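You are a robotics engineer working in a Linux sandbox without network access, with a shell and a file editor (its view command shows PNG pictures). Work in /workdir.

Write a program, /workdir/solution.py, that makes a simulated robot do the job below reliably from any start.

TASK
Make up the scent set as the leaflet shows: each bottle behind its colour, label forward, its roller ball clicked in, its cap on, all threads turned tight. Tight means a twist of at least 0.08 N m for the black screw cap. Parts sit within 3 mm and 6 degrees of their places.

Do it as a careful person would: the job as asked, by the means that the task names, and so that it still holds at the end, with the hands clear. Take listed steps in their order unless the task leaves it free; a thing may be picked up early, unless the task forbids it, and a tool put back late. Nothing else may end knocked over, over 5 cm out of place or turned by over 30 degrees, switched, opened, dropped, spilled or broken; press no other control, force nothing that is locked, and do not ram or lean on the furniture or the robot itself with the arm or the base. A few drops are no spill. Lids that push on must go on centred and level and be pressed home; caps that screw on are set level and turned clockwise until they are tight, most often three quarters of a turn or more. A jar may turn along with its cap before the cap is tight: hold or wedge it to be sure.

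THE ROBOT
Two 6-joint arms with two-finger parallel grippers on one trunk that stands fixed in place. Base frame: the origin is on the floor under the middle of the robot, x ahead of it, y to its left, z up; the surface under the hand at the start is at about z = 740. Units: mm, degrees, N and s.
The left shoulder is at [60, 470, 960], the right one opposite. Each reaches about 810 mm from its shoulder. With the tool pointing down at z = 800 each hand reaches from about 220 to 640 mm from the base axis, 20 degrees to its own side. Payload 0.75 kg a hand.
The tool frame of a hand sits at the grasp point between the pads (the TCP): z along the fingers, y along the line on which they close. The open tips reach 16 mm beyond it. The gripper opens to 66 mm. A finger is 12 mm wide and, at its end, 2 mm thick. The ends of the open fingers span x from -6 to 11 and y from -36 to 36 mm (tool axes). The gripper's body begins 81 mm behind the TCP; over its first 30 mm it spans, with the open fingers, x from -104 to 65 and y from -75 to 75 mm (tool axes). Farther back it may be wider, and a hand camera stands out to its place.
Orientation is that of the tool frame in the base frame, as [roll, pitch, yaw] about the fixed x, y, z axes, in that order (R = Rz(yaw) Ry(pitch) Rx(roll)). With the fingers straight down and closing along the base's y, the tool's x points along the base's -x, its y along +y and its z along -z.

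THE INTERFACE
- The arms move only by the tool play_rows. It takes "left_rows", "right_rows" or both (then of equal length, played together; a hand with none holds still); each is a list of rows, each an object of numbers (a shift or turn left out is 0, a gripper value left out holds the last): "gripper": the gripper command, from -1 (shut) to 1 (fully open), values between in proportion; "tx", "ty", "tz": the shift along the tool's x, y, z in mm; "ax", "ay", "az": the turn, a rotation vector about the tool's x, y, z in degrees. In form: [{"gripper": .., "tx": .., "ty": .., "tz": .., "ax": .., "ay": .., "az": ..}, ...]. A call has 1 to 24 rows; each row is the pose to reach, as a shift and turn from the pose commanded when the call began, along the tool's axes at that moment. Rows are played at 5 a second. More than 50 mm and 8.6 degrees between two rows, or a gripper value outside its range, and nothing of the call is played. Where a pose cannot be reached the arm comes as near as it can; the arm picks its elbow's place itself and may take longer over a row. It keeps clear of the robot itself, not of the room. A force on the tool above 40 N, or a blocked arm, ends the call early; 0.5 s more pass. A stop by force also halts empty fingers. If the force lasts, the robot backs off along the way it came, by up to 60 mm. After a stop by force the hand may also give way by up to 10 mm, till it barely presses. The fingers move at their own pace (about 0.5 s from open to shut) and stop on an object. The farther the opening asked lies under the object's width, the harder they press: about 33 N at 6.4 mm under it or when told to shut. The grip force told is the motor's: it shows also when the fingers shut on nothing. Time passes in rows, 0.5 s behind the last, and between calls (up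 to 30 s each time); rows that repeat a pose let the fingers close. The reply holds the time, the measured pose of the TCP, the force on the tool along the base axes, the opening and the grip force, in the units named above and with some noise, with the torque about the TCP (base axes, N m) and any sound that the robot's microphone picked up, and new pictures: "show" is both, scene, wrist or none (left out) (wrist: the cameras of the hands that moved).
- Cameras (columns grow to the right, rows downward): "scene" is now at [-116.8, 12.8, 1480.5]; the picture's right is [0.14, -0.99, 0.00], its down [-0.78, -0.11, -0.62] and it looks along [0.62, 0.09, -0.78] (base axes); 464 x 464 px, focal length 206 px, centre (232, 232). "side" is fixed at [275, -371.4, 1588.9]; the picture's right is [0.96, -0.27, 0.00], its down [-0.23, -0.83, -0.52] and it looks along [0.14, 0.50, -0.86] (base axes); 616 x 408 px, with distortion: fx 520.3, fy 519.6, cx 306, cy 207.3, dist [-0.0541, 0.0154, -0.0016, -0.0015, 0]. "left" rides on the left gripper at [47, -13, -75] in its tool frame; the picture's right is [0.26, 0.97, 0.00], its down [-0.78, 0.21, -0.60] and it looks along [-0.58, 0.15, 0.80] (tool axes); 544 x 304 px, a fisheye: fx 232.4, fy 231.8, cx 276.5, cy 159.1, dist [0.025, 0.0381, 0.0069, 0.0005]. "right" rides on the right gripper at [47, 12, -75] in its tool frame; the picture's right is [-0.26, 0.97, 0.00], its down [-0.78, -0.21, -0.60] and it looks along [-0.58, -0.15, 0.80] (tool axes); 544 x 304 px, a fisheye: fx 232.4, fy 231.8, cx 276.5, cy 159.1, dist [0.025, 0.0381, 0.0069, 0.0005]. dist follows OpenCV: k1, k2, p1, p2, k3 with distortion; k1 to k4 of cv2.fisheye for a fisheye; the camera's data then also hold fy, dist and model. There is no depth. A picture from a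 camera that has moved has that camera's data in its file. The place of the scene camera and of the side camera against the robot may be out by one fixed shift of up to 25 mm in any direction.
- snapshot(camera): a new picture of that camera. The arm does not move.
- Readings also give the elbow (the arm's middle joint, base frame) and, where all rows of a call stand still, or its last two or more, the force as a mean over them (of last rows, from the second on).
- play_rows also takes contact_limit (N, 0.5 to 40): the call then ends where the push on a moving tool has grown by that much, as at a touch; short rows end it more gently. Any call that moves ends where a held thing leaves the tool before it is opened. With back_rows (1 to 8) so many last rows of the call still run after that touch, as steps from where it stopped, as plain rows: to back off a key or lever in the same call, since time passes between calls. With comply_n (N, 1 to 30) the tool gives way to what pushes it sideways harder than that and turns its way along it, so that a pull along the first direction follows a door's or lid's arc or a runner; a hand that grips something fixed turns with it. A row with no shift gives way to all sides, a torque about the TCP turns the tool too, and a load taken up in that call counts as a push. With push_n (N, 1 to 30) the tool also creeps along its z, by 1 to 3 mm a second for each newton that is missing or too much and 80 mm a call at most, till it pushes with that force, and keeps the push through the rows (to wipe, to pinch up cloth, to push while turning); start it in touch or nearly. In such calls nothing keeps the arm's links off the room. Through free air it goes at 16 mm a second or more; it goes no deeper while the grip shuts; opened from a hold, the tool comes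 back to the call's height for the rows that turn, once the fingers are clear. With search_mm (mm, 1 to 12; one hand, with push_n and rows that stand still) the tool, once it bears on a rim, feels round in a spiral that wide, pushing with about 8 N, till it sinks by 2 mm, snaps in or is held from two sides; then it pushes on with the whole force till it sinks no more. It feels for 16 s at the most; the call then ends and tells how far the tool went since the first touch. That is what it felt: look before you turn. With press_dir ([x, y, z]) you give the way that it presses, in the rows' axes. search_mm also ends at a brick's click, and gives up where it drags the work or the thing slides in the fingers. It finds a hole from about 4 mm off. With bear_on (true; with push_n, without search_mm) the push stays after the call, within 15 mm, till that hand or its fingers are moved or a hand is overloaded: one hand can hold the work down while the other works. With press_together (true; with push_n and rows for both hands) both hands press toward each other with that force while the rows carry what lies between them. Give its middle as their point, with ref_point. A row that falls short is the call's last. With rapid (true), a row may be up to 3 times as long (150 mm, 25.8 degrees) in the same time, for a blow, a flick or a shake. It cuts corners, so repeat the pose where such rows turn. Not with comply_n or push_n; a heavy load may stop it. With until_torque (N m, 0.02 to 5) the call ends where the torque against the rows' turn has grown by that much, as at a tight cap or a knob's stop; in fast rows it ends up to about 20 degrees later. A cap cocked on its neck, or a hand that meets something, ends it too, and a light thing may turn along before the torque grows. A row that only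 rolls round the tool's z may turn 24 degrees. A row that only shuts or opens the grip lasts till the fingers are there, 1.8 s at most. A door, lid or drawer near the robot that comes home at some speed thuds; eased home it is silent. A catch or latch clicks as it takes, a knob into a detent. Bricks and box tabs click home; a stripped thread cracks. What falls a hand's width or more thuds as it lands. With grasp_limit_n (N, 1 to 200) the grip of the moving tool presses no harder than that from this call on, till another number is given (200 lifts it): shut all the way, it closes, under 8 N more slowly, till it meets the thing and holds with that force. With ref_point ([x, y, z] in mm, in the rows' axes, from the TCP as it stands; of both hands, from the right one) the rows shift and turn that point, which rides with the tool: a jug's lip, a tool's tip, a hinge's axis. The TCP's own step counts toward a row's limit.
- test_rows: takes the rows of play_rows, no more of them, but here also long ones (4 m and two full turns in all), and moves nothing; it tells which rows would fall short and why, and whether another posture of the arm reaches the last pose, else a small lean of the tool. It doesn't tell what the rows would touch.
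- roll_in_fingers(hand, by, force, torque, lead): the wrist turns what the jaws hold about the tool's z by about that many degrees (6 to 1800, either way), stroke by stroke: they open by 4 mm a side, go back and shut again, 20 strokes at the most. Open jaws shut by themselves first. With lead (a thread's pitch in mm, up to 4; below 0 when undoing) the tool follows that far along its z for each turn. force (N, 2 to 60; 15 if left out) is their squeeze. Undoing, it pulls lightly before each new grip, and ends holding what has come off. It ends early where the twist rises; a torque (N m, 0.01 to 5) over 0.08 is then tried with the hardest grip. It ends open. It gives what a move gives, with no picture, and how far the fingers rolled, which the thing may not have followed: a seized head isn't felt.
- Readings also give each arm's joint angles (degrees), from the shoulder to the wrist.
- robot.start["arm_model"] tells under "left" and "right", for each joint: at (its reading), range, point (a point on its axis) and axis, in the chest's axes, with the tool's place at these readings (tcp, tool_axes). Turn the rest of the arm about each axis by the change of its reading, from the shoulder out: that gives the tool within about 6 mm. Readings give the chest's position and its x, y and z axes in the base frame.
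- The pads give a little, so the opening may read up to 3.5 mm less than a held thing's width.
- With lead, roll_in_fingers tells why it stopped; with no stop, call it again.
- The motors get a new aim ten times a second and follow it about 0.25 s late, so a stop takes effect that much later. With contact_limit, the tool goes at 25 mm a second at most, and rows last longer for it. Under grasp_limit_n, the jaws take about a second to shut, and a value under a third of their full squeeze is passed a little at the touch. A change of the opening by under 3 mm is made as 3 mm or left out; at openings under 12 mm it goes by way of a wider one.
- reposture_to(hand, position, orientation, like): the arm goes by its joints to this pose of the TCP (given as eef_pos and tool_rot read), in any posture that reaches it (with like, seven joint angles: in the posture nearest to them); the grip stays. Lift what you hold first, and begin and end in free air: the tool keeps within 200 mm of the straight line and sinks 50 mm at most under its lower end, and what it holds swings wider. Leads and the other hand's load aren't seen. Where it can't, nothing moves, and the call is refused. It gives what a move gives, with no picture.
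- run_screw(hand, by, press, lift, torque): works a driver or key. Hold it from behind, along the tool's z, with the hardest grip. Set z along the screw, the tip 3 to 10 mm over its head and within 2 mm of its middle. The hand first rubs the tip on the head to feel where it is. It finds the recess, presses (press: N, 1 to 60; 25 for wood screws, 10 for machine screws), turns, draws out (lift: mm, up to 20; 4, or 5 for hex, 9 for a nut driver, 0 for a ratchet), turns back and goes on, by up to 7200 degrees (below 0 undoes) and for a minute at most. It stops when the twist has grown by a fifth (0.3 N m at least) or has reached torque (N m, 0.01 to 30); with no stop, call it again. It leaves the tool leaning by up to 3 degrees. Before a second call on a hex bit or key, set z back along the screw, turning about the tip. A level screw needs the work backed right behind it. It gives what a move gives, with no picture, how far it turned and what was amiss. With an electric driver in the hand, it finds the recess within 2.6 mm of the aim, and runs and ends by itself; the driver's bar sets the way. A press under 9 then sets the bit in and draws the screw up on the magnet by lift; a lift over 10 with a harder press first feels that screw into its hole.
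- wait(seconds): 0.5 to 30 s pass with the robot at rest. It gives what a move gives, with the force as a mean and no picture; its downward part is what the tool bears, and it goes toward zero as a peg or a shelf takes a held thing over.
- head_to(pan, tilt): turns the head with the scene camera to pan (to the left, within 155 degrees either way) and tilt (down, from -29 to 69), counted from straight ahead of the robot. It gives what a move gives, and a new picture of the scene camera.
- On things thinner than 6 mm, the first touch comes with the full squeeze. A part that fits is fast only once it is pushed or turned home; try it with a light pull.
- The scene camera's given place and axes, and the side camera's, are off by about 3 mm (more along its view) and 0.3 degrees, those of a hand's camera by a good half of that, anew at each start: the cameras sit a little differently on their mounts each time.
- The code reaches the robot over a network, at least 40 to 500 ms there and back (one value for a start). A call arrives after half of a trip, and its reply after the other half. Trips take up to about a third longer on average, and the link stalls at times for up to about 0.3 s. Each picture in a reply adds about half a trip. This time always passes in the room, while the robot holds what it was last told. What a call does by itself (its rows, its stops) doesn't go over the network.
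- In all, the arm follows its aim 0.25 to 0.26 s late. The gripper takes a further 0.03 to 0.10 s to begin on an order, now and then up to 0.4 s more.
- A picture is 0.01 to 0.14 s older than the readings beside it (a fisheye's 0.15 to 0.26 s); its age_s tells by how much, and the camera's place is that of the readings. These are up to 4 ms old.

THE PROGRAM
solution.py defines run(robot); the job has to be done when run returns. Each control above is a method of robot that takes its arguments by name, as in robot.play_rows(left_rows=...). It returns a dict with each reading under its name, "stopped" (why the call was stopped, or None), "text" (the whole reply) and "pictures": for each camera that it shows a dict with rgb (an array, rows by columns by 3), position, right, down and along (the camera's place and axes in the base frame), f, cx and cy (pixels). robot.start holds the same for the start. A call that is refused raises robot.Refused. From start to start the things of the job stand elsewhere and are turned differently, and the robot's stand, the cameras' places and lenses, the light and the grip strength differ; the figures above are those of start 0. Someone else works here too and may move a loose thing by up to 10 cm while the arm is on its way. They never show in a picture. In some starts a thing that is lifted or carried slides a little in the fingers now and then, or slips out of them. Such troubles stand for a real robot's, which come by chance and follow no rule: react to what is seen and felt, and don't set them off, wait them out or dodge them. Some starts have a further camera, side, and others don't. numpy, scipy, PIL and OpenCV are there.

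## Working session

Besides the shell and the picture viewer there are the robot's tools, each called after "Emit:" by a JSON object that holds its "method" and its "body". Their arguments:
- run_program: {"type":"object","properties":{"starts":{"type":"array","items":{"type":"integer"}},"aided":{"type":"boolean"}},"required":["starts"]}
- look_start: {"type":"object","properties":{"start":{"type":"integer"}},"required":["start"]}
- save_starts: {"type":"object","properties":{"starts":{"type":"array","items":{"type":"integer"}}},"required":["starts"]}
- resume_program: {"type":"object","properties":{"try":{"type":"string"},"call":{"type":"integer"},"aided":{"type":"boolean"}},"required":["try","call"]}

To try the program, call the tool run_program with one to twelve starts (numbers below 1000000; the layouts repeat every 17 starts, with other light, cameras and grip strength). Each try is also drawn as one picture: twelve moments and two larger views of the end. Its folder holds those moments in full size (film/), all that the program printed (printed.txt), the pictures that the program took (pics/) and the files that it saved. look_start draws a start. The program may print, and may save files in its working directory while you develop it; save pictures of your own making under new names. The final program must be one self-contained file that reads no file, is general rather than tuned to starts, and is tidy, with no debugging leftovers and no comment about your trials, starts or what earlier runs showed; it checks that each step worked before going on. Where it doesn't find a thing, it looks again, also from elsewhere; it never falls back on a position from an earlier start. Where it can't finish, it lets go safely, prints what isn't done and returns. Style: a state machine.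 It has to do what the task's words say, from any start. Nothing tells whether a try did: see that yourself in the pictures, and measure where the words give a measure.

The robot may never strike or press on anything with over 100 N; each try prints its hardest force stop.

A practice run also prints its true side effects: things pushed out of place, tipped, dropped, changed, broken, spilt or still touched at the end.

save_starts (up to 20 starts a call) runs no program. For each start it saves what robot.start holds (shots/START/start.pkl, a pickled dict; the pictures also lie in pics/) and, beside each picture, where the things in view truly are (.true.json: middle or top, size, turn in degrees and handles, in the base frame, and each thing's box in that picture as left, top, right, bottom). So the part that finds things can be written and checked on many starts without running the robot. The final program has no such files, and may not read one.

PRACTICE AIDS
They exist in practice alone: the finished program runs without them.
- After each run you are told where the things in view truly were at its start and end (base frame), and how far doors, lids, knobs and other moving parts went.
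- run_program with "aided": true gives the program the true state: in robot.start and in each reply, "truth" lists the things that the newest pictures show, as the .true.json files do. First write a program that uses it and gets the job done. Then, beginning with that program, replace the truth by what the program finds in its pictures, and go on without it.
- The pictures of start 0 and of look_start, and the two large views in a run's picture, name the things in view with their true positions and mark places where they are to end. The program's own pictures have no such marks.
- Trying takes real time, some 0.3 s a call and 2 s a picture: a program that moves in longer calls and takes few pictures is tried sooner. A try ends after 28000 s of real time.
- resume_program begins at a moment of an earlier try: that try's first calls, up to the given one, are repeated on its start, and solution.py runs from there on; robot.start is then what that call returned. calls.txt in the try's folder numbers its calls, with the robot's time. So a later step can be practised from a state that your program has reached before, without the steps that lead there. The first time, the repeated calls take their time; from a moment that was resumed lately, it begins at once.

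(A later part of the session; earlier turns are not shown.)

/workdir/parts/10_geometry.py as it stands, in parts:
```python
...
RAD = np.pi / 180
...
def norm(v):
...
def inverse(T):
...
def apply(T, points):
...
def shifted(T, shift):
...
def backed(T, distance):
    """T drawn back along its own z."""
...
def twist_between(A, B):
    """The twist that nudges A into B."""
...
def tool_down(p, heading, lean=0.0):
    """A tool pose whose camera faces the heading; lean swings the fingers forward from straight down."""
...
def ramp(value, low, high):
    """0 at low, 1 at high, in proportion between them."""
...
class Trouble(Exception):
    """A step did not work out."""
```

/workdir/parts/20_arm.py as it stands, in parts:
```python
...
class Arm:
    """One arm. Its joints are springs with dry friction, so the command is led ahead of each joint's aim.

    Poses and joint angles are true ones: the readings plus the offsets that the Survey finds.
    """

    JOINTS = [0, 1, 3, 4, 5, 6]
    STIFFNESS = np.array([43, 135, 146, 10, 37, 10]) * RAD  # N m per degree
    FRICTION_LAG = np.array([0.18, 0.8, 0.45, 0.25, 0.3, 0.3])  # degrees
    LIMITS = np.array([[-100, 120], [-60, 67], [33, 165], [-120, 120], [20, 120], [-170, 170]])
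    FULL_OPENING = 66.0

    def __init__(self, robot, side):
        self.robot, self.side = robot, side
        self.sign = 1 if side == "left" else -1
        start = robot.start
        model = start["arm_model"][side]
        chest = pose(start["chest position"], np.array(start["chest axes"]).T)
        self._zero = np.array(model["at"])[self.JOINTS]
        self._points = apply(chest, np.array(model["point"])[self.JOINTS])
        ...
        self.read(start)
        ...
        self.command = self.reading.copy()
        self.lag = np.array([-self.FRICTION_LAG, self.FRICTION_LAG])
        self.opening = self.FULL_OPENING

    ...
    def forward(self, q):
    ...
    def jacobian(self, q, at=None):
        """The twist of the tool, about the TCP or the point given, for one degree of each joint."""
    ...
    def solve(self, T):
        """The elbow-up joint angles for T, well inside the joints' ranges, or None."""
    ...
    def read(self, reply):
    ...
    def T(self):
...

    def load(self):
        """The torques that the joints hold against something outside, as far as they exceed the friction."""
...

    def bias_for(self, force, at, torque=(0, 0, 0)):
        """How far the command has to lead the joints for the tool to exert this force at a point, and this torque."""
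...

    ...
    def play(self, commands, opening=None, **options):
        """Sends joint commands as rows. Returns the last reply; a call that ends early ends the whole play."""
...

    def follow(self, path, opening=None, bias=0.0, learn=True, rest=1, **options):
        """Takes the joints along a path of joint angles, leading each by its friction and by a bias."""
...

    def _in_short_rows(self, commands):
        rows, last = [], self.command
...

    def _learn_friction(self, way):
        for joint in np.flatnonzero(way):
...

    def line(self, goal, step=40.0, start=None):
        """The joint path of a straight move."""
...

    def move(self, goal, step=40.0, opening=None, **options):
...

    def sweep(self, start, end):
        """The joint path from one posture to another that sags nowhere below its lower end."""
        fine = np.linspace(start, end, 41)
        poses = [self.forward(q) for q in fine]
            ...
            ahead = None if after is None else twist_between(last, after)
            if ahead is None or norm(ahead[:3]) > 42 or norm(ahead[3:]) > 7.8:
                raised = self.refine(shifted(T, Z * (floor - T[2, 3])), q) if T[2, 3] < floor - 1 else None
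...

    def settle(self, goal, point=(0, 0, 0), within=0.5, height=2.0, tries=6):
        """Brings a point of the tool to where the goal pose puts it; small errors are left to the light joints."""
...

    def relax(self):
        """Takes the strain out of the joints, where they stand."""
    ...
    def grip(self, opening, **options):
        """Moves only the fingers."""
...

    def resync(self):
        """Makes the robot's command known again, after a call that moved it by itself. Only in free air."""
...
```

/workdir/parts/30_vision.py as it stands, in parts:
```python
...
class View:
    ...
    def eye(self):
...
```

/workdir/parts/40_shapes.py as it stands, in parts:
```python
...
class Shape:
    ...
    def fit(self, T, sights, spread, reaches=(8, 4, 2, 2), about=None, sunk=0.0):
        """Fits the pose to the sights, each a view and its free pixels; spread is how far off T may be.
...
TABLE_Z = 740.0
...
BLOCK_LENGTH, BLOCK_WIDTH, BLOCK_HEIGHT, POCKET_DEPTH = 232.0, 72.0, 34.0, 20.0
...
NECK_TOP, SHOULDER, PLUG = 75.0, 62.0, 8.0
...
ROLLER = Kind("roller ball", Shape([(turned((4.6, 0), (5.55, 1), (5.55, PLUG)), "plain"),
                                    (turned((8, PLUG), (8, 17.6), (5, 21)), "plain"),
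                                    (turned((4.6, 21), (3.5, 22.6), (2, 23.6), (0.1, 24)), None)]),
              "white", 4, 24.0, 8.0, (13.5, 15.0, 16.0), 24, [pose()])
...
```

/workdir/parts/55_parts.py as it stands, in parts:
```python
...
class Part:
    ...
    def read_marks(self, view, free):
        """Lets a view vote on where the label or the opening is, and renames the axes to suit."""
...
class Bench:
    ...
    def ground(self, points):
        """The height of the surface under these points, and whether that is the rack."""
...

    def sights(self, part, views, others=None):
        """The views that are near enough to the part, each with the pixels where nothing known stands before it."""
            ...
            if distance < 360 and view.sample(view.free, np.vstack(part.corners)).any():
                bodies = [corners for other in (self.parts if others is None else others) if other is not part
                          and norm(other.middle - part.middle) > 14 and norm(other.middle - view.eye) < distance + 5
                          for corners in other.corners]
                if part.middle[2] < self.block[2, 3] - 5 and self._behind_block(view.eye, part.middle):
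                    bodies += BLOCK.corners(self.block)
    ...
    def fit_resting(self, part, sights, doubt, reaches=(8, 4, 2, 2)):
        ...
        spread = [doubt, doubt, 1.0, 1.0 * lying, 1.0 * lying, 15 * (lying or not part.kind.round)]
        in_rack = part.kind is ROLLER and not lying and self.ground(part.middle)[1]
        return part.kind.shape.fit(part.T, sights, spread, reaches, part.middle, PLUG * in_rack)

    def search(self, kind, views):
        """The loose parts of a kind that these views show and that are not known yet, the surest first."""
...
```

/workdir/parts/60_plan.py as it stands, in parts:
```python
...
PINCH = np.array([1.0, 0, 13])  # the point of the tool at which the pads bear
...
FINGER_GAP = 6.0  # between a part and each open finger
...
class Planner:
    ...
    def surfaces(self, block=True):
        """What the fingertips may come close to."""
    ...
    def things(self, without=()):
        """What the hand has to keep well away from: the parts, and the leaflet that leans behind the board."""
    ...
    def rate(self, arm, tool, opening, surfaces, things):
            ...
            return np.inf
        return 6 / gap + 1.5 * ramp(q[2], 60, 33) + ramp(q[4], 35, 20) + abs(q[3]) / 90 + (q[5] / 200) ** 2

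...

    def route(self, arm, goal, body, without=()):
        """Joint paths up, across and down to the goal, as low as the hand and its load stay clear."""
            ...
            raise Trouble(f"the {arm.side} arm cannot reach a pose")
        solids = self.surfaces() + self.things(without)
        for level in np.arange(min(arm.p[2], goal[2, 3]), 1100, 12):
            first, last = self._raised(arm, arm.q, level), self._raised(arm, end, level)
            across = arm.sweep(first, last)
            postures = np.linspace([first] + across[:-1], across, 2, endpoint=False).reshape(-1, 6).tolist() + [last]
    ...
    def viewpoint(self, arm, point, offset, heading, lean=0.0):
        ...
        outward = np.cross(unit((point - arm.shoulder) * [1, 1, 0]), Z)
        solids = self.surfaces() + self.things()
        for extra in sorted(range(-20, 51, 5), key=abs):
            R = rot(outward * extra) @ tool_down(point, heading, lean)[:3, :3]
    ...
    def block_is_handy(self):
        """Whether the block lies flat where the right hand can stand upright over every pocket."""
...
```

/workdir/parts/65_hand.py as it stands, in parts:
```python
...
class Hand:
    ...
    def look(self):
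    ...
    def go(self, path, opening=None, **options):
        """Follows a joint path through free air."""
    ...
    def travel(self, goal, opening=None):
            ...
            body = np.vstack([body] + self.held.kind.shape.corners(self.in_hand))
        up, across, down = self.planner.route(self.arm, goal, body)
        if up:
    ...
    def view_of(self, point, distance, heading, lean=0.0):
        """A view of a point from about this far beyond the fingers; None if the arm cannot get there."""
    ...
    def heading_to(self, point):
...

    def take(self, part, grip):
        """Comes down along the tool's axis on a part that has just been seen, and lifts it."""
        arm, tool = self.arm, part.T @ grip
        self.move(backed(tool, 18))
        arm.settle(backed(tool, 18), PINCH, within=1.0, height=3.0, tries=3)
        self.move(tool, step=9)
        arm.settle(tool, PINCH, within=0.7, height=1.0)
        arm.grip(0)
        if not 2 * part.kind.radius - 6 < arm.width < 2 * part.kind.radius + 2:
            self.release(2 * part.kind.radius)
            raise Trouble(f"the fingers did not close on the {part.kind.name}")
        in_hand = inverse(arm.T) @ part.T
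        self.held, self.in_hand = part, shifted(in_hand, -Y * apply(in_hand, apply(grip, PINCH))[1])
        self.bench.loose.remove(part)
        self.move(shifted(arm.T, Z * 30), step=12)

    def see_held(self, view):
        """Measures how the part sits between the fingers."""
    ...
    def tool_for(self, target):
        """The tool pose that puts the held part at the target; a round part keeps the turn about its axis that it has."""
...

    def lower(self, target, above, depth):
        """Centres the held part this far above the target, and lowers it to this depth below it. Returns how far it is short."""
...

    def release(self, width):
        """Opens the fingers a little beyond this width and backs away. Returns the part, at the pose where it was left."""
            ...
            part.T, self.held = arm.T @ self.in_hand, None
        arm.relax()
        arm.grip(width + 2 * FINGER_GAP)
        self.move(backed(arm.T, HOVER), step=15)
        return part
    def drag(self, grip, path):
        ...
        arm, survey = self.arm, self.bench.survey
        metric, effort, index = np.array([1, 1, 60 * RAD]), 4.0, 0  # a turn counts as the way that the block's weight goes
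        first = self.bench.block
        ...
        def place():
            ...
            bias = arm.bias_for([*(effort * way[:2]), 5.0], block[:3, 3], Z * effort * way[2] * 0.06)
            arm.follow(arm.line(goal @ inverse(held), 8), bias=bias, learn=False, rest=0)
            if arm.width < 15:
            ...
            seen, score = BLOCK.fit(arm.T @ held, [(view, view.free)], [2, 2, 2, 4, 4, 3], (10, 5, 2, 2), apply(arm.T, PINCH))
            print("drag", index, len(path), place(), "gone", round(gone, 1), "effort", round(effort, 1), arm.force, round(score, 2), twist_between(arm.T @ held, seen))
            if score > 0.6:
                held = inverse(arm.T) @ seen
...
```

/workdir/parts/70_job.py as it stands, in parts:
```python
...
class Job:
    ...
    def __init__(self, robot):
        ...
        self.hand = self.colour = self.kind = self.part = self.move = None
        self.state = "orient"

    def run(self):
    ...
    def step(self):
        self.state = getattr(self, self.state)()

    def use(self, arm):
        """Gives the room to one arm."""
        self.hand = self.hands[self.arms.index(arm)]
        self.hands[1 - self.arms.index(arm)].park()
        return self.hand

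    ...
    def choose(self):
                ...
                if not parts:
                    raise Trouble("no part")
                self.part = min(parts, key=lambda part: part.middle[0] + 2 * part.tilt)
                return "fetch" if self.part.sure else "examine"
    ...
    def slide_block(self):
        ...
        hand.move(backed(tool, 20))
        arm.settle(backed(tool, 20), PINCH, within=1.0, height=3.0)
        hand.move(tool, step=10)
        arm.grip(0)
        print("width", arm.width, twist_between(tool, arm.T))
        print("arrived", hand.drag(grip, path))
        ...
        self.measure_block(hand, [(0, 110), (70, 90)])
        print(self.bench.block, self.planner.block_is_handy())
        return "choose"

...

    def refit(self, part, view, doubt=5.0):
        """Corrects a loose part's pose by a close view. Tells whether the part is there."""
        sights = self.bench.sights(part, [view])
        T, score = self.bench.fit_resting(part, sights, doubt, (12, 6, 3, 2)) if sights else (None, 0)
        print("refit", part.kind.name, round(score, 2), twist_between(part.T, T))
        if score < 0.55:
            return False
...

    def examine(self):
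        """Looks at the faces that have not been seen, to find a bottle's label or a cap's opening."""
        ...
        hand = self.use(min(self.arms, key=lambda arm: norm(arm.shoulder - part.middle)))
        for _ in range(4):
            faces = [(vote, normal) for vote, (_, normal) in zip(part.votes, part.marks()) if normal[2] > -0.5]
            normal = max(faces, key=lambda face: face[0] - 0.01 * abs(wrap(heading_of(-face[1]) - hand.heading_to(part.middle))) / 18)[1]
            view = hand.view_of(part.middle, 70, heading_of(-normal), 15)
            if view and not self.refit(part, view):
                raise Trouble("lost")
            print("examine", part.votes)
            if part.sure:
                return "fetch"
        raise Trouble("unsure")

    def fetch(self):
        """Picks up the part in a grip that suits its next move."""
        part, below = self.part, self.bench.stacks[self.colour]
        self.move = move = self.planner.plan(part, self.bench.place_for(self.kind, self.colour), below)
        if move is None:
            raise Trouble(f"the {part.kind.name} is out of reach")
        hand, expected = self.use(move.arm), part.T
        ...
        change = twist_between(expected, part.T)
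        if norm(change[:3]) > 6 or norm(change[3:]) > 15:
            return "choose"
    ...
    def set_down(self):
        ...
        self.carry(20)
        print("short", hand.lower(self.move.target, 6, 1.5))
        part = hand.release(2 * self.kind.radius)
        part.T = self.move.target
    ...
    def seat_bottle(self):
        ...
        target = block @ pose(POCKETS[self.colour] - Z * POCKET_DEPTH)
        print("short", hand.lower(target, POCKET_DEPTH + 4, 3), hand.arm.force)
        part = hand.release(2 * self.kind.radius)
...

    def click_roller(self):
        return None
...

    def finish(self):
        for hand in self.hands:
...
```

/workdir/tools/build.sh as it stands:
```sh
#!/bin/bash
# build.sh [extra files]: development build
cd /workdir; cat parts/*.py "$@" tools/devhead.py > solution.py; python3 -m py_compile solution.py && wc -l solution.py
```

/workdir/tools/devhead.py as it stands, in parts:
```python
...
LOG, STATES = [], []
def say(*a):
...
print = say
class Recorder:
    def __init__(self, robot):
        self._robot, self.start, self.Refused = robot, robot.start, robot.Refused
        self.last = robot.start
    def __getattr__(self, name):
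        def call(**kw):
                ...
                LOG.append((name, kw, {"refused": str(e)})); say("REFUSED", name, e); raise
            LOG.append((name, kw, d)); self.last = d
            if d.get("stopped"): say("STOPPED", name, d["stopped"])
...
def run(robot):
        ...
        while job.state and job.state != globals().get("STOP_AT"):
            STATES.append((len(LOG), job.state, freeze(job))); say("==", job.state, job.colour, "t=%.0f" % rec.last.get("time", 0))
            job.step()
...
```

Emit:
{"method": "run_program", "body": {"starts": [0,14], "aided": true}}

```text
start 0: the program ran to its end; ended at 415 s after 292 calls; force stops 0; side effects: none; picture: runs/014_start0/film.png
truly, at the start (base frame, mm): marble tester block middle [440.0, 108.0, 769.0], turned 13.0 degrees; pink scent bottle middle [420.0, 325.0, 790.0], turned -96.0 degrees; green scent bottle middle [500.0, 266.0, 790.0], turned 153.0 degrees; purple scent bottle middle [405.0, 269.0, 790.0], turned 75.0 degrees; orange scent bottle middle [510.0, 327.0, 790.0], turned -93.0 degrees; roller ball middle [408.0, -105.0, 768.0], turned -89.0 degrees; black screw cap middle [401.0, -171.0, 769.0], turned -89.0 degrees; roller ball middle [452.0, -104.0, 768.0], turned -89.0 degrees; black screw cap middle [451.0, -181.0, 769.0], turned -89.0 degrees; roller ball middle [496.0, -103.0, 768.0], turned -89.0 degrees; black screw cap middle [501.0, -168.0, 769.0], turned -89.0 degrees; roller ball middle [540.0, -102.0, 768.0], turned -89.0 degrees; black screw cap middle [551.0, -179.0, 769.0], turned -89.0 degrees; blue work board middle [470.0, 76.0, 752.0], turned -89.0 degrees
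truly, at the end (base frame, mm): marble tester block middle [440.0, 108.0, 769.0], turned 13.0 degrees; pink scent bottle middle [420.0, 325.0, 790.0], turned -96.0 degrees; green scent bottle middle [500.0, 266.0, 790.0], turned 153.0 degrees; purple scent bottle middle [405.0, 269.0, 790.0], turned 75.0 degrees; orange scent bottle middle [510.0, 327.0, 790.0], turned -93.0 degrees; roller ball middle [408.0, -105.0, 768.0], turned -89.0 degrees; black screw cap middle [401.0, -171.0, 769.0], turned -89.0 degrees; roller ball middle [452.0, -104.0, 768.0], turned -89.0 degrees; black screw cap middle [451.0, -181.0, 769.0], turned -89.0 degrees; roller ball middle [496.0, -103.0, 768.0], turned -89.0 degrees; black screw cap middle [501.0, -168.0, 769.0], turned -89.0 degrees; roller ball middle [540.0, -102.0, 768.0], turned -89.0 degrees; black screw cap middle [551.0, -179.0, 769.0], turned -89.0 degrees; blue work board middle [470.0, 76.0, 752.0], turned -89.0 degrees; towel middle [640.0, 516.0, 766.0], its own corners [[648.0, 423.0, 743.0], [702.0, 512.0, 743.0], [690.0, 630.0, 743.0], [589.0, 437.0, 773.0]], 20% lying open; scent set leaflet middle [707.0, 86.0, 873.0], turned -83.0 degrees

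start 14: the program ran to its end; ended at 368 s after 292 calls; force stops 0; side effects: none; picture: runs/014_start14/film.png
truly, at the start (base frame, mm): marble tester block middle [396.0, 85.0, 769.0], turned -130.0 degrees; pink scent bottle middle [418.0, 311.0, 790.0], turned -93.0 degrees; green scent bottle middle [519.0, 241.0, 790.0], turned -85.0 degrees; purple scent bottle middle [417.0, 236.0, 790.0], turned 41.0 degrees; orange scent bottle middle [504.0, 322.0, 790.0], turned -158.0 degrees; roller ball middle [394.0, -83.0, 761.0], turned 141.0 degrees; black screw cap middle [396.0, -178.0, 769.0], turned -90.0 degrees; roller ball middle [450.0, -113.0, 768.0], turned -90.0 degrees; black screw cap middle [446.0, -190.0, 769.0], turned -90.0 degrees; roller ball middle [494.0, -114.0, 768.0], turned -90.0 degrees; black screw cap middle [496.0, -179.0, 769.0], turned -90.0 degrees; roller ball middle [538.0, -114.0, 768.0], turned -90.0 degrees; black screw cap middle [546.0, -191.0, 769.0], turned -90.0 degrees; blue work board middle [473.0, 66.0, 752.0], turned -90.0 degrees; scent set leaflet middle [698.0, 42.0, 873.0], turned -95.0 degrees
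truly, at the end (base frame, mm): marble tester block middle [396.0, 85.0, 769.0], turned -130.0 degrees; pink scent bottle middle [418.0, 311.0, 790.0], turned -93.0 degrees; green scent bottle middle [519.0, 241.0, 790.0], turned -85.0 degrees; purple scent bottle middle [417.0, 236.0, 790.0], turned 41.0 degrees; orange scent bottle middle [504.0, 322.0, 790.0], turned -158.0 degrees; roller ball middle [394.0, -83.0, 761.0], turned 141.0 degrees; black screw cap middle [396.0, -178.0, 769.0], turned -90.0 degrees; roller ball middle [450.0, -113.0, 768.0], turned -90.0 degrees; black screw cap middle [446.0, -190.0, 769.0], turned -90.0 degrees; roller ball middle [494.0, -114.0, 768.0], turned -90.0 degrees; black screw cap middle [496.0, -179.0, 769.0], turned -90.0 degrees; roller ball middle [538.0, -114.0, 768.0], turned -90.0 degrees; black screw cap middle [546.0, -191.0, 769.0], turned -90.0 degrees; blue work board middle [473.0, 66.0, 752.0], turned -90.0 degrees; towel middle [654.0, 502.0, 766.0], its own corners [[660.0, 409.0, 743.0], [716.0, 496.0, 743.0], [708.0, 614.0, 743.0], [601.0, 424.0, 773.0]], 20% lying open; scent set leaflet middle [698.0, 42.0, 873.0], turned -95.0 degrees
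```

```bash
cd /workdir && python3 tools/t_steps.py 014
```

```text
/workdir/runs/014_start0/steps.pkl
0 1 lag -0.06 sd 0.08 others sd [0.08 0.01 0.21 0.1  0.12 0.1 ] ; 0 2 lag -0.03 sd 0.07 others sd [0.07 0.04 0.13 0.06 0.1  0.09] ; 
1 1 lag 0.02 sd 0.36 others sd [0.16 0.36 0.4  0.05 0.3  0.21] ; 1 2 lag 0.28 sd 0.20 others sd [0.06 0.2  0.15 0.07 0.17 0.19] ; 
2 1 lag 0.41 sd 0.36 others sd [0.06 0.03 0.36 0.05 0.2  0.11] ; 2 2 lag 0.83 sd 0.31 others sd [0.05 0.08 0.31 0.08 0.14 0.14] ; 
3 1 lag 0.56 sd 0.10 others sd [0.04 0.03 0.08 0.1  0.19 0.08] ; 3 2 lag 0.61 sd 0.11 others sd [0.02 0.02 0.08 0.11 0.16 0.09] ; 
4 1 lag 0.09 sd 0.20 others sd [0.01 0.03 0.21 0.07 0.2  0.12] ; 4 2 lag 0.12 sd 0.22 others sd [0.01 0.04 0.11 0.03 0.22 0.04] ; 
/workdir/runs/014_start14/steps.pkl
0 1 lag -0.01 sd 0.07 others sd [0.07 0.03 0.07 0.05 0.13 0.09] ; 0 2 lag 0.10 sd 0.05 others sd [0.05 0.02 0.07 0.01 0.09 0.06] ; 
1 1 lag 0.51 sd 0.20 others sd [0.01 0.2  0.19 0.09 0.18 0.12] ; 1 2 lag 0.26 sd 0.12 others sd [0.01 0.12 0.14 0.03 0.19 0.06] ; 
2 1 lag 0.34 sd 0.32 others sd [0.02 0.04 0.32 0.08 0.2  0.08] ; 2 2 lag 0.51 sd 0.24 others sd [0.03 0.02 0.24 0.06 0.11 0.09] ; 
3 1 lag 0.51 sd 0.16 others sd [0.02 0.02 0.05 0.16 0.1  0.05] ; 3 2 lag 0.60 sd 0.15 others sd [0.02 0.02 0.11 0.15 0.16 0.07] ; 
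4 1 lag 0.22 sd 0.18 others sd [0.01 0.02 0.1  0.08 0.18 0.04] ; 4 2 lag 0.12 sd 0.21 others sd [0.02 0.02 0.1  0.08 0.21 0.16] ; 
```

View /workdir/v/a.png

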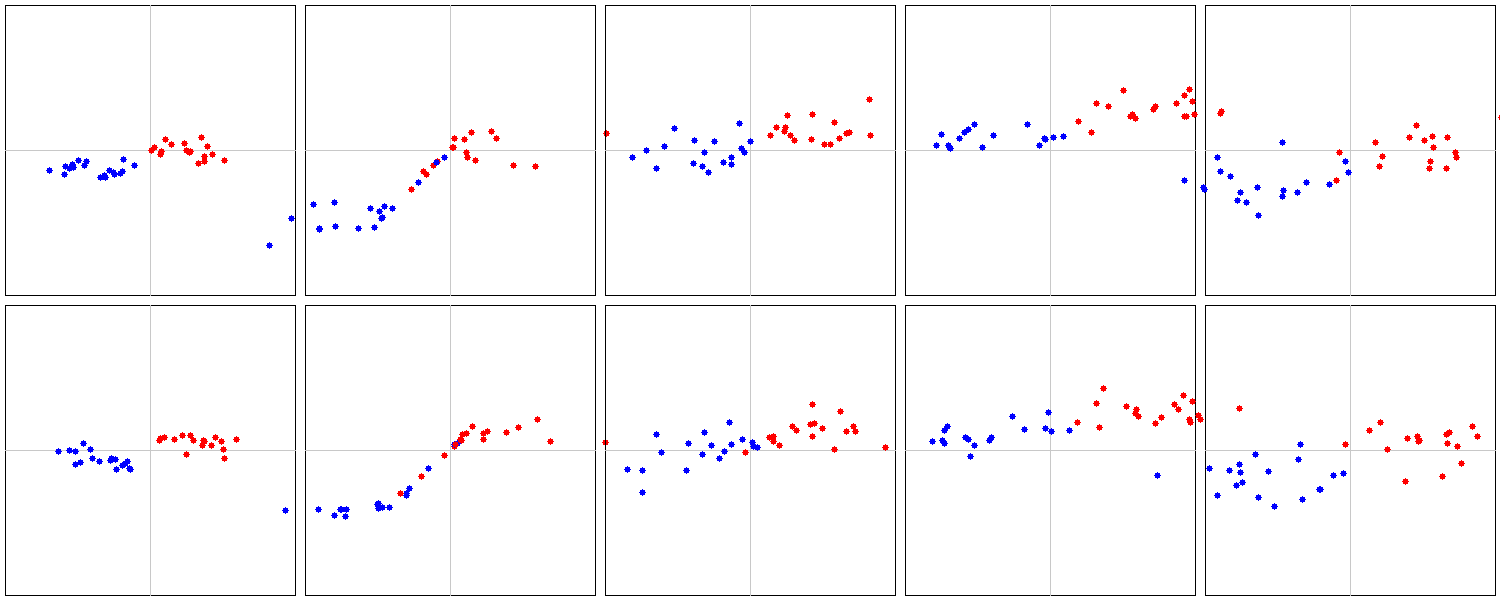

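```bash
cd /workdir && python3 - <<'E'
p='parts/20_arm.py';s=open(p).read()
s=s.replace('''    FRICTION_LAG = np.array([0.18, 0.8, 0.45, 0.25, 0.3, 0.3])  # degrees
''','''    FRICTION = np.array([0.12, 0.9, 0.28, 0.18, 0.25, 0.15])  # how far a sliding joint trails its command, in degrees
    SCATTER = np.array([0.08, 0.22, 0.3, 0.14, 0.2, 0.18])  # of where it comes to rest
''')
s=s.replace('''        self.lag = np.array([-self.FRICTION_LAG, self.FRICTION_LAG])
''','''        self.sag, self.friction = np.zeros(6), self.FRICTION.copy()  # a joint rests at its command - sag -+ friction
        self._doubt = np.array([np.diag([1.0, (0.25 * friction) ** 2]) for friction in self.FRICTION])
''')
a=s.index('    def load(self)');b=s.index('    def bias_for(')
s=s[:a]+s[b:]
a=s.index('    def follow(');b=s.index('    def _in_short_rows(')
s=s[:a]+'''    def follow(self, path, opening=None, bias=0.0, learn=True, **options):
        """Takes the joints along a path of joint angles, leading each by its friction and by a bias."""
        start = at = self.q
        way, commands = np.zeros(6), []
        for q in path:
            moving = np.abs(q - at) > 0.02
            way, at = np.where(moving, np.sign(q - at), way), np.where(moving, q, at)
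            commands.append(at - self.offsets + self.sag + way * self.friction + bias)
        commands = self._in_short_rows(commands)
        reply = self.play(commands + commands[-1:], opening, **options)
        if learn and not reply["stopped"]:
            self._learn_friction(way, norm(self.q - start))
        return reply

'''+s[b:]
a=s.index('    def _learn_friction(');b=s.index('    def line(')
s=s[:a]+'''    def _learn_friction(self, way, travelled):
        """A Kalman step on each joint's sag and friction, which change with the posture."""
        for joint, doubt in enumerate(self._doubt):
            doubt += np.diag([1.0, 0.2 * self.FRICTION[joint]]) ** 2 * (0.015 * travelled + 0.15 * self.SCATTER[joint]) ** 2
            row = np.array([1.0, way[joint]])
            noise = self.SCATTER[joint] + (way[joint] == 0) * 3 * self.FRICTION[joint]
            gain = doubt @ row / (row @ doubt @ row + noise ** 2)
            surprise = self.command[joint] - self.reading[joint] - self.sag[joint] - way[joint] * self.friction[joint]
            self.sag[joint] += gain[0] * surprise
            self.friction[joint] += gain[1] * surprise
            doubt -= np.outer(gain, row @ doubt)

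'''+s[b:]
a=s.index('    def settle(');b=s.index('    def resync(')
s=s[:a]+'''    def settle(self, goal, point, within, height, tries=8):
        """Brings a point of the tool to where the goal pose puts it, moving as few joints as will do.

        A joint sticks and then jumps, so a small change is made with a run-up, and as often as it takes to come out right.
        """
        scale = np.array([within, within, height, 1.8, 1.8, 1.5])
        weight = np.array([4, 4, 1, 1, 1, 1])
        aim = apply(goal, point)
        for attempt in range(tries + 1):
            q, now = self.q, apply(self.T, point)
            error = np.r_[aim - now, twist_between(self.T, goal)[3:]] / scale
            if max(norm(error[:2]), abs(error[2]), norm(error[3:5]), abs(error[5])) < 1:
                return True
            J = self.jacobian(q, now) / scale[:, None]
            for joints in ([4], [0], [0, 4], [0, 1, 4], [0, 1, 2, 4], [0, 1, 2, 3, 4, 5]):
                change = np.zeros(6)
                change[joints] = np.linalg.lstsq(J[:, joints] * weight[:, None], error * weight, rcond=None)[0]
                left = error - J @ change
                if norm(left[:2]) < 0.5 and np.abs(left).max() < 0.8:
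                    break
            change *= np.abs(change) > 0.4 * self.SCATTER
            run_up = np.where(np.abs(change) < 1.5 * self.SCATTER, np.sign(change) * 2 * self.SCATTER, 0)
            if attempt < tries:
                self.follow([q - run_up] * 2 + [q + change] if run_up.any() else [q + change])
        return False

    def dipped(self, q, depth):
        """The posture that lies this much lower by the shoulder alone, which leaves the other joints undisturbed."""
        return q - np.eye(6)[1] * depth / self.jacobian(q)[2, 1]

    def rest(self, opening=None, **options):
        """Takes the strain out of the joints where they stand, and moves the fingers."""
        return self.follow([self.q], opening, learn=False, **options)

'''+s[b:]
open(p,'w').write(s)
p='parts/60_plan.py';s=open(p).read()
s=s.replace("1.5 * ramp(q[2], 60, 33)","3 * ramp(q[2], 80, 33) ** 2")
open(p,'w').write(s)
E
cat > exp/e7.py <<'E'

def experiment(job, robot):
    rng = np.random.default_rng(1)
    job.arms[0].follow(job.arms[0].sweep(job.arms[0].q, job.arms[0].solve(tool_down([330, 440, 990], 0))))
    arm = job.arms[1]; foot = np.array([1, 0, 26.]); R = []
    for i in range(16):
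        goal = tool_down([256, rng.uniform(-105, 60), 850], rng.uniform(0, 140)) if i % 2 else tool_down([rng.uniform(400, 480), rng.uniform(-200, -100), 900], rng.uniform(-40, 100))
        arm.follow(arm.sweep(arm.q, arm.solve(shifted(goal, Z * 35))))
        e0 = apply(arm.T, foot) - apply(shifted(goal, Z * 35), foot)
        qg = arm.solve(goal); above = arm.forward(arm.dipped(qg, -5))
        arm.move(above, 12); e1 = apply(arm.T, foot) - apply(above, foot); n = len(LOG)
        ok = arm.settle(above, foot, 0.6, 2.5); n = len(LOG) - n
        e2 = apply(arm.T, foot) - apply(above, foot); q0 = arm.q
        end = arm.dipped(arm.q, apply(arm.T, foot)[2] - apply(goal, foot)[2])
        arm.follow(list(np.linspace(arm.q, end, 4)[1:]), learn=False); e3 = apply(arm.T, foot) - apply(goal, foot)
        say(e0.round(1), e1.round(1), n, ok, e2.round(1), e3.round(1), arm.q - q0); R.append([norm(e0[:2]), norm(e1[:2]), n, norm(e2[:2]), norm(e3[:2]), abs(e3[2])])
    say(np.mean(R, 0), np.max(R, 0), arm.sag, arm.friction)
E
tools/build.sh exp/e7.py
```

```text
1711 solution.py
```

Emit:
{"method": "run_program", "body": {"starts": [0], "aided": true}}

```text
start 0: the program ran to its end; ended at 214 s after 125 calls; force stops 0; side effects: none; picture: runs/015_start0/film.png
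truly, at the start (base frame, mm): marble tester block middle [440.0, 108.0, 769.0], turned 13.0 degrees; pink scent bottle middle [420.0, 325.0, 790.0], turned -96.0 degrees; green scent bottle middle [500.0, 266.0, 790.0], turned 153.0 degrees; purple scent bottle middle [405.0, 269.0, 790.0], turned 75.0 degrees; orange scent bottle middle [510.0, 327.0, 790.0], turned -93.0 degrees; roller ball middle [408.0, -105.0, 768.0], turned -89.0 degrees; black screw cap middle [401.0, -171.0, 769.0], turned -89.0 degrees; roller ball middle [452.0, -104.0, 768.0], turned -89.0 degrees; black screw cap middle [451.0, -181.0, 769.0], turned -89.0 degrees; roller ball middle [496.0, -103.0, 768.0], turned -89.0 degrees; black screw cap middle [501.0, -168.0, 769.0], turned -89.0 degrees; roller ball middle [540.0, -102.0, 768.0], turned -89.0 degrees; black screw cap middle [551.0, -179.0, 769.0], turned -89.0 degrees; blue work board middle [470.0, 76.0, 752.0], turned -89.0 degrees
truly, at the end (base frame, mm): marble tester block middle [440.0, 108.0, 769.0], turned 13.0 degrees; pink scent bottle middle [420.0, 325.0, 790.0], turned -96.0 degrees; green scent bottle middle [500.0, 266.0, 790.0], turned 153.0 degrees; purple scent bottle middle [405.0, 269.0, 790.0], turned 75.0 degrees; orange scent bottle middle [510.0, 327.0, 790.0], turned -93.0 degrees; roller ball middle [408.0, -105.0, 768.0], turned -89.0 degrees; black screw cap middle [401.0, -171.0, 769.0], turned -89.0 degrees; roller ball middle [452.0, -104.0, 768.0], turned -89.0 degrees; black screw cap middle [451.0, -181.0, 769.0], turned -89.0 degrees; roller ball middle [496.0, -103.0, 768.0], turned -89.0 degrees; black screw cap middle [501.0, -168.0, 769.0], turned -89.0 degrees; roller ball middle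 [540.0, -102.0, 768.0], turned -89.0 degrees; black screw cap middle [551.0, -179.0, 769.0], turned -89.0 degrees; blue work board middle [470.0, 76.0, 752.0], turned -89.0 degrees; towel middle [640.0, 516.0, 766.0], its own corners [[648.0, 423.0, 743.0], [702.0, 512.0, 743.0], [690.0, 630.0, 743.0], [589.0, 437.0, 773.0]], 20% lying open
```

```bash
cd /workdir && cat runs/015_start0/out.txt | cut -c1-220
```

```text
[7] [ 2.1 -1.2 -5.3] [-1.4  0.6  0.5] 3 True [ 0.1 -0.5  0.1] [-0.1 -0.6 -0.2] [-0.01  0.53  0.08  0.05 -0.03 -0.02]
[16] [-0.5 -1.6 -2.1] [1.1 0.7 1.7] 6 True [-0.4  0.4  0.1] [-0.5  0.8 -1.9] [ 0.01  0.74 -0.04  0.05 -0.16  0.1 ]
[21] [-0.6  2.2  4.7] [ 0.7  1.2 -1.1] 2 True [-0.1  0.5 -1.9] [0.8 1.6 1.3] [-0.    0.11  0.15  0.05 -0.4  -0.01]
[24] [ 1.8 -1.7 -0.1] [-0.  -0.4  1.2] 0 True [-0.  -0.4  1.2] [-0.2 -0.7 -0.4] [ 0.06  0.68  0.14 -0.1  -0.2   0.1 ]
[31] [ 0.4  2.3 -4.5] [-2.2 -0.8 -1.6] 4 True [-0.5 -0.2  1.3] [-0.9 -0.5 -1.3] [ 0.    0.92 -0.13  0.01  0.15  0.  ]
[37] [-1.7 -0.9  0.2] [3.7 1.1 1.1] 3 True [ 0.4 -0.2  0.9] [ 0.3 -0.8 -0.2] [-0.06  0.63  0.04  0.12  0.04 -0.1 ]
[48] [ 2.1  0.7 -1.9] [-2.1  2.   1.3] 8 False [-1.3 -0.8 -1.8] [-0.4  0.3  2.5] [-0.01  0.11 -0.04  0.1  -0.11 -0.04]
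[59] [0.9 2.8 1.7] [1.3 0.2 1.5] 8 False [0.6 0.3 2.3] [-0.5 -1.4  1.7] [ 0.01  0.45  0.46  0.06 -0.15 -0.12]
[70] [-0.9 -2.  -2.9] [-0.7  2.1  1.6] 8 True [-0.2 -0.3 -1.3] [-0.2 -0.5  1.7] [-0.01  0.25 -0.04 -0.03  0.2   0.  ]
[79] [ 0.4 -1.2 -0.1] [3.3 1.1 2.6] 6 True [-0.5  0.  -1.7] [-0.   0.5  0.2] [-0.01  0.15  0.31 -0.05 -0.33 -0.  ]
[83] [-3.4 -0.5 -2.3] [0.1 1.1 1.5] 1 True [-0.3  0.2  1.4] [-0.4 -0.3 -0.1] [-0.01  0.67  0.09 -0.06 -0.06  0.  ]
[86] [ 2.1 -0.6  1.2] [ 0.3 -0.1 -0.2] 0 True [ 0.3 -0.1 -0.2] [-0.6  0.1 -0.4] [ 0.13  0.62  0.1  -0.01 -0.09  0.03]
[97] [-3.9  0.2 -2.4] [0.7 1.4 3.2] 8 False [ 0.8 -1.2 -0.9] [1.6 0.3 1.8] [ 0.08  0.21  0.11  0.02 -0.42 -0.02]
[108] [-0.1  2.5 -0.2] [ 2.1 -0.3  1.9] 8 False [ 0.2 -0.9 -2. ] [-0.1 -2.5 -1.5] [-0.    0.5  -0.03 -0.08  0.45  0.02]
[117] [ 0.7 -5.   0.2] [-2.8  6.8 -1.7] 6 True [ 0.4  0.3 -1.3] [0.5 0.9 0.9] [ 0.01  0.31  0.02  0.11 -0.03 -0.02]
[125] [-0.6 -0.1 -1.2] [2.1 1.1 3.7] 5 True [0.5 0.1 1.4] [ 0.3 -0.3 -0.1] [-0.06  0.76  0.01  0.11 -0.   -0.1 ]
[125] [2.46 2.24 4.75 0.62 0.98 1.01] [5.08 7.4  8.   1.49 2.47 2.5 ] [-0.06 -0.48  0.46  0.26 -0.18 -0.11] [0.14 0.72 0.36 0.12 0.29 0.17]
```

```bash
cd /workdir && python3 - <<'E'
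p='parts/55_parts.py';s=open(p).read()
s=s.replace('''        in_rack = part.kind is ROLLER and not lying and self.ground(part.middle)[1]
        return part.kind.shape.fit(part.T, sights, spread, reaches, part.middle, PLUG * in_rack)
''','''        sunk = self.ground(part.middle)[0] - part.T[2, 3]
        return part.kind.shape.fit(part.T, sights, spread, reaches, part.middle, sunk * (sunk > 4))
''')
s=s.replace('''    def sights(self, part, views, others=None):''','''    def sights(self, part, views, held=()):''')
s=s.replace('''                bodies = [corners for other in (self.parts if others is None else others) if other is not part
                          and norm(other.middle - part.middle) > 14 and norm(other.middle - view.eye) < distance + 5
                          for corners in other.corners]
''','''                bodies = [corners for other in self.parts if norm(other.middle - part.middle) > 14
                          and norm(other.middle - view.eye) < distance + 5 for corners in other.corners] + list(held)
''')
open(p,'w').write(s)

p='parts/65_hand.py';s=open(p).read()
a=s.index('    def take(');b=s.index('    def see_held(')
s=s[:a]+'''    def take(self, part, grip):
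        """Comes down along the tool's axis on a part that has just been seen, and lifts it."""
        arm, tool, width = self.arm, part.T @ grip, 2 * part.kind.radius
        self.move(backed(tool, part.kind.height - part.kind.pinches[0] + 10), step=15)
        arm.settle(backed(tool, part.kind.height - part.kind.pinches[0] + 10), PINCH, within=2.0, height=5.0)
        self.move(tool, step=9)
        arm.settle(tool, PINCH, within=1.3, height=1.5 if part.kind is ROLLER else 2.5, tries=12)
        arm.rest(0)
        if not width - 6 < arm.width < width + 2:
            self.release(width)
            raise Trouble(f"the fingers did not close on the {part.kind.name}")
        in_hand = inverse(arm.T) @ part.T
        self.held, self.in_hand = part, shifted(in_hand, -Y * apply(in_hand, apply(grip, PINCH))[1])
        self.bench.loose.remove(part)
        self.go(np.linspace(arm.q, arm.dipped(arm.q, -12), 3)[1:].tolist())

'''+s[b:]
a=s.index('    def lower(');b=s.index('    def release(')
s=s[:a]+'''    def height_over(self, target):
        return (self.arm.T @ self.in_hand)[2, 3] - target[2, 3]

    def dip(self, target, start, end, within):
        """Centres the held part a little higher than start over the target, and sinks it to end. Returns the height reached."""
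        arm = self.arm
        posture = arm.line(shifted(self.tool_for(target), Z * start))[-1]
        above = arm.forward(arm.dipped(posture, -6))
        self.move(above, step=10)
        arm.settle(above, self.in_hand[:3, 3], within, height=2.5)
        print("  above", (arm.T @ self.in_hand)[:3, 3] - (above @ self.in_hand)[:3, 3])
        self.go(list(np.linspace(arm.q, arm.dipped(arm.q, self.height_over(target) - end), 5)[1:]), learn=False)
        print("  dipped", (arm.T @ self.in_hand)[:3, 3] - target[:3, 3], arm.force)
        return self.height_over(target)

'''+s[b:]
s=s.replace('''        arm.relax()
        arm.grip(width + 2 * FINGER_GAP)
''','''        arm.rest()
        arm.rest(width + 2 * FINGER_GAP)
''')
s=s.replace("bias=bias, learn=False, rest=0)","bias=bias, learn=False)").replace("        arm.relax()\n","        arm.rest()\n")
s=s.replace("metric, effort, index = np.array([1, 1, 60 * RAD]), 4.0, 0","metric, effort, index = np.array([1, 1, 60 * RAD]), 3.0, 0")
s=s.replace('''            print("drag", index, len(path), place(), "gone", round(gone, 1), "effort", round(effort, 1), arm.force, round(score, 2), twist_between(arm.T @ held, seen))
''','''            print("  drag", index, len(path), place(), gone, effort, score)
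''')
s=s.replace('''        up, across, down = self.planner.route(self.arm, goal, body)''','''        up, across, down = self.planner.route(self.arm, goal, body, 25.0 if self.held else 42.0)''')
open(p,'w').write(s)

p='parts/20_arm.py';s=open(p).read()
s=s.replace("def sweep(self, start, end):","def sweep(self, start, end, step=42.0):").replace("norm(ahead[:3]) > 42 or","norm(ahead[:3]) > step or").replace("np.linspace(start, end, 41)","np.linspace(start, end, 61)")
s=s.replace("        for q in path:\n            moving","        for q in np.array(path):\n            moving")
open(p,'w').write(s)
p='parts/60_plan.py';s=open(p).read()
s=s.replace("def route(self, arm, goal, body, without=()):","def route(self, arm, goal, body, step):").replace("self.surfaces() + self.things(without)\n        for level","self.surfaces() + self.things()\n        for level").replace("arm.sweep(first, last)","arm.sweep(first, last, step)")
open(p,'w').write(s)

p='parts/70_job.py';s=open(p).read()
s=s.replace('''        self.state = getattr(self, self.state)()
''','''        try:
            self.state = getattr(self, self.state)()
        except Trouble as trouble:
            print(f"Trouble in {self.state}: {trouble}")
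            self.troubles += 1
            self.state = "recover" if self.troubles < 25 else "finish"
''')
s=s.replace('''        self.state = "orient"
''','''        self.last_seen, self.troubles, self.state = None, 0, "orient"
''')
s=s.replace('''                    raise Trouble("no part")
''','''                    return "find"
''')
s=s.replace('''        arm.settle(backed(tool, 20), PINCH, within=1.0, height=3.0)
        hand.move(tool, step=10)
        arm.grip(0)
''','''        arm.settle(backed(tool, 20), PINCH, within=1.5, height=3.0)
        hand.move(tool, step=10)
        arm.rest(0)
''')
s=s.replace('''        print(self.bench.block, self.planner.block_is_handy())
''','')
s=s.replace('''    def refit(self, part, view, doubt=5.0):
        """Corrects a loose part's pose by a close view. Tells whether the part is there."""
        sights = self.bench.sights(part, [view])
''','''    def refit(self, part, view, doubt=5.0):
        """Corrects a part's pose by a close view. Tells whether the part is there."""
        held = self.hand.held.kind.shape.corners(view.tool @ self.hand.in_hand) if self.hand.held else ()
        sights = self.bench.sights(part, [view], held)
''')
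s=s.replace('''twist_between(part.T, T))
        if score''','''twist_between(part.T, T) if sights else None)
        if score''')
s=s.replace('''    def examine(self):''','''    def lose(self, part):
        """Forgets where a part was, but for a hint where to look for it."""
        self.last_seen = part.middle
        if part in self.bench.loose:
            self.bench.loose.remove(part)
        return "find"

    def find(self):
        """Looks for a missing part, first around where it was last, then all over the table."""
        board = self.bench.board
        areas = [apply(board, [0, y, 15]) for y in (220, 0, -220)] + [np.array([280, y, TABLE_Z + 15]) for y in (220, -30, -250)]
        if self.last_seen is not None:
            areas = [np.r_[self.last_seen[:2], board[2, 3] + 15]] + sorted(areas, key=lambda area: norm(area - self.last_seen))
        for area in areas:
            hand = self.use(min(self.arms, key=lambda arm: norm(arm.shoulder - area)))
            views = [hand.view_of(area, 150, hand.heading_to(area) + heading, 15) for heading in (-75, 0, 75)]
            found = self.bench.search(self.kind, [view for view in views if view])
            missing = self.kind.count - sum(part.kind is self.kind for part in self.bench.parts)
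            for part in found[:missing]:
                for view, free in self.bench.sights(part, [view for view in views if view]):
                    part.read_marks(view, free)
                print("found", part.kind.name, part.middle, part.tilt, part.votes)
                self.bench.loose.append(part)
            if found:
                return "choose"
        raise Trouble(f"no {self.kind.name} is to be seen")

    def examine(self):''')
s=s.replace('''                raise Trouble("lost")''','''                return self.lose(part)''').replace('''            raise Trouble("lost")''','''            return self.lose(part)''')
s=s.replace("norm(change[:3]) > 6 or","norm(change[:3]) > 14 or")
s=s.replace('''        print("short", hand.lower(self.move.target, 6, 1.5))
''','''        hand.dip(self.move.target, 0, -3, within=2.0)
''')
a=s.index('        print("short", hand.lower(target');b=s.index('    def click_roller(')
s=s[:a]+'''        for _ in range(4):
            if hand.dip(target, POCKET_DEPTH, POCKET_DEPTH - 9, within=1.0) < POCKET_DEPTH - 4:
                break
        else:
            raise Trouble("the bottle does not go into its pocket")
        hand.go(hand.arm.line(hand.tool_for(target), 4), learn=False)
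        hand.go([hand.arm.dipped(hand.arm.q, hand.height_over(target) + 3)], learn=False)
        print("  seated", (hand.arm.T @ hand.in_hand)[:3, 3] - target[:3, 3], hand.arm.force)
        part = hand.release(2 * self.kind.radius)
        part.T = target
        if not self.refit(part, hand.look(), 1.5):
            return self.lose(part)
        print("in block", (inverse(block) @ part.T)[:3, 3], part.votes)
        self.bench.stacks[self.colour].append(part)
        return "choose"

'''+s[b:]
s=s.replace('''    def finish(self):''','''    def recover(self):
        hand = self.hand
        if hand.held:
            return None
        if self.part and self.part not in self.bench.parts:
            self.last_seen = hand.arm.p
        return "choose"

    def finish(self):''')
open(p,'w').write(s)
E
sed -i 's/"t=%.0f" % rec.last.get("time", 0))/"t=%.0f" % rec.time)/; s/        self.last = robot.start/        self.last = robot.start; self.time = robot.start["time"]/; s/self.last = d$/self.last = d; self.time = d.get("time", self.time)/' tools/devhead.py
echo 'STOP_AT = "click_roller"' > exp/stop.py; tools/build.sh exp/stop.py
```

```text
1748 solution.py
```

Emit:
{"method": "run_program", "body": {"starts": [0,1], "aided": true}}

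```text
start 0: the program ran to its end; ended at 387 s after 244 calls; force stops 0; side effects: scent roller0 is still touched; picture: runs/016_start0/film.png
truly, at the start (base frame, mm): marble tester block middle [440.0, 108.0, 769.0], turned 13.0 degrees; pink scent bottle middle [420.0, 325.0, 790.0], turned -96.0 degrees; green scent bottle middle [500.0, 266.0, 790.0], turned 153.0 degrees; purple scent bottle middle [405.0, 269.0, 790.0], turned 75.0 degrees; orange scent bottle middle [510.0, 327.0, 790.0], turned -93.0 degrees; roller ball middle [408.0, -105.0, 768.0], turned -89.0 degrees; black screw cap middle [401.0, -171.0, 769.0], turned -89.0 degrees; roller ball middle [452.0, -104.0, 768.0], turned -89.0 degrees; black screw cap middle [451.0, -181.0, 769.0], turned -89.0 degrees; roller ball middle [496.0, -103.0, 768.0], turned -89.0 degrees; black screw cap middle [501.0, -168.0, 769.0], turned -89.0 degrees; roller ball middle [540.0, -102.0, 768.0], turned -89.0 degrees; black screw cap middle [551.0, -179.0, 769.0], turned -89.0 degrees; blue work board middle [470.0, 76.0, 752.0], turned -89.0 degrees
truly, at the end (base frame, mm): marble tester block middle [271.0, -24.0, 757.0], turned 89.0 degrees; pink scent bottle middle [260.0, -107.0, 788.0], turned 89.0 degrees; green scent bottle middle [262.0, -51.0, 788.0], turned 89.0 degrees; purple scent bottle middle [263.0, 4.0, 788.0], turned 88.0 degrees; orange scent bottle middle [264.0, 59.0, 788.0], turned 88.0 degrees; roller ball middle [409.0, -106.0, 770.0], turned -89.0 degrees; black screw cap middle [401.0, -171.0, 769.0], turned -89.0 degrees; roller ball middle [452.0, -104.0, 768.0], turned -89.0 degrees; black screw cap middle [451.0, -182.0, 769.0], turned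 -89.0 degrees; roller ball middle [496.0, -103.0, 768.0], turned -89.0 degrees; black screw cap middle [501.0, -168.0, 769.0], turned -89.0 degrees; roller ball middle [540.0, -103.0, 768.0], turned -89.0 degrees; black screw cap middle [551.0, -179.0, 769.0], turned -89.0 degrees; blue work board middle [470.0, 76.0, 752.0], turned -89.0 degrees; scent set leaflet middle [707.0, 86.0, 873.0], turned -83.0 degrees; towel middle [640.0, 516.0, 766.0], its own corners [[648.0, 423.0, 743.0], [702.0, 512.0, 743.0], [690.0, 630.0, 743.0], [589.0, 437.0, 773.0]], 20% lying open

start 1: the program ran to its end; ended at 253 s after 159 calls; force stops 0; side effects: scent roller0 is still touched; picture: runs/016_start1/film.png
truly, at the start (base frame, mm): marble tester block middle [476.0, 85.0, 769.0], turned 153.0 degrees; pink scent bottle middle [474.0, 265.0, 790.0], turned -101.0 degrees; green scent bottle middle [558.0, 184.0, 790.0], turned -89.0 degrees; purple scent bottle middle [468.0, 190.0, 790.0], turned -85.0 degrees; orange scent bottle middle [564.0, 259.0, 790.0], turned -98.0 degrees; roller ball middle [421.0, -162.0, 768.0], turned -94.0 degrees; black screw cap middle [407.0, -226.0, 769.0], turned -94.0 degrees; roller ball middle [465.0, -165.0, 768.0], turned -94.0 degrees; black screw cap middle [456.0, -242.0, 769.0], turned -94.0 degrees; roller ball middle [509.0, -169.0, 768.0], turned -94.0 degrees; black screw cap middle [507.0, -234.0, 769.0], turned -94.0 degrees; roller ball middle [553.0, -172.0, 768.0], turned -94.0 degrees; black screw cap middle [556.0, -249.0, 769.0], turned -94.0 degrees; blue work board middle [500.0, 13.0, 752.0], turned -94.0 degrees
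truly, at the end (base frame, mm): marble tester block middle [254.0, -26.0, 757.0], turned 87.0 degrees; pink scent bottle middle [241.0, -107.0, 788.0], turned 87.0 degrees; green scent bottle middle [244.0, -53.0, 788.0], turned 87.0 degrees; purple scent bottle middle [247.0, 2.0, 788.0], turned 88.0 degrees; orange scent bottle middle [249.0, 58.0, 788.0], turned 87.0 degrees; roller ball middle [422.0, -161.0, 774.0], turned -94.0 degrees; black screw cap middle [407.0, -226.0, 769.0], turned -94.0 degrees; roller ball middle [465.0, -165.0, 768.0], turned -94.0 degrees; black screw cap middle [456.0, -242.0, 769.0], turned -94.0 degrees; roller ball middle [509.0, -169.0, 768.0], turned -94.0 degrees; black screw cap middle [507.0, -234.0, 769.0], turned -94.0 degrees; roller ball middle [553.0, -172.0, 768.0], turned -94.0 degrees; black screw cap middle [556.0, -249.0, 769.0], turned -94.0 degrees; blue work board middle [500.0, 13.0, 752.0], turned -94.0 degrees; scent set leaflet middle [714.0, -73.0, 873.0], turned -95.0 degrees; white washing tub middle [691.0, -458.0, 775.0], turned 86.0 degrees
```

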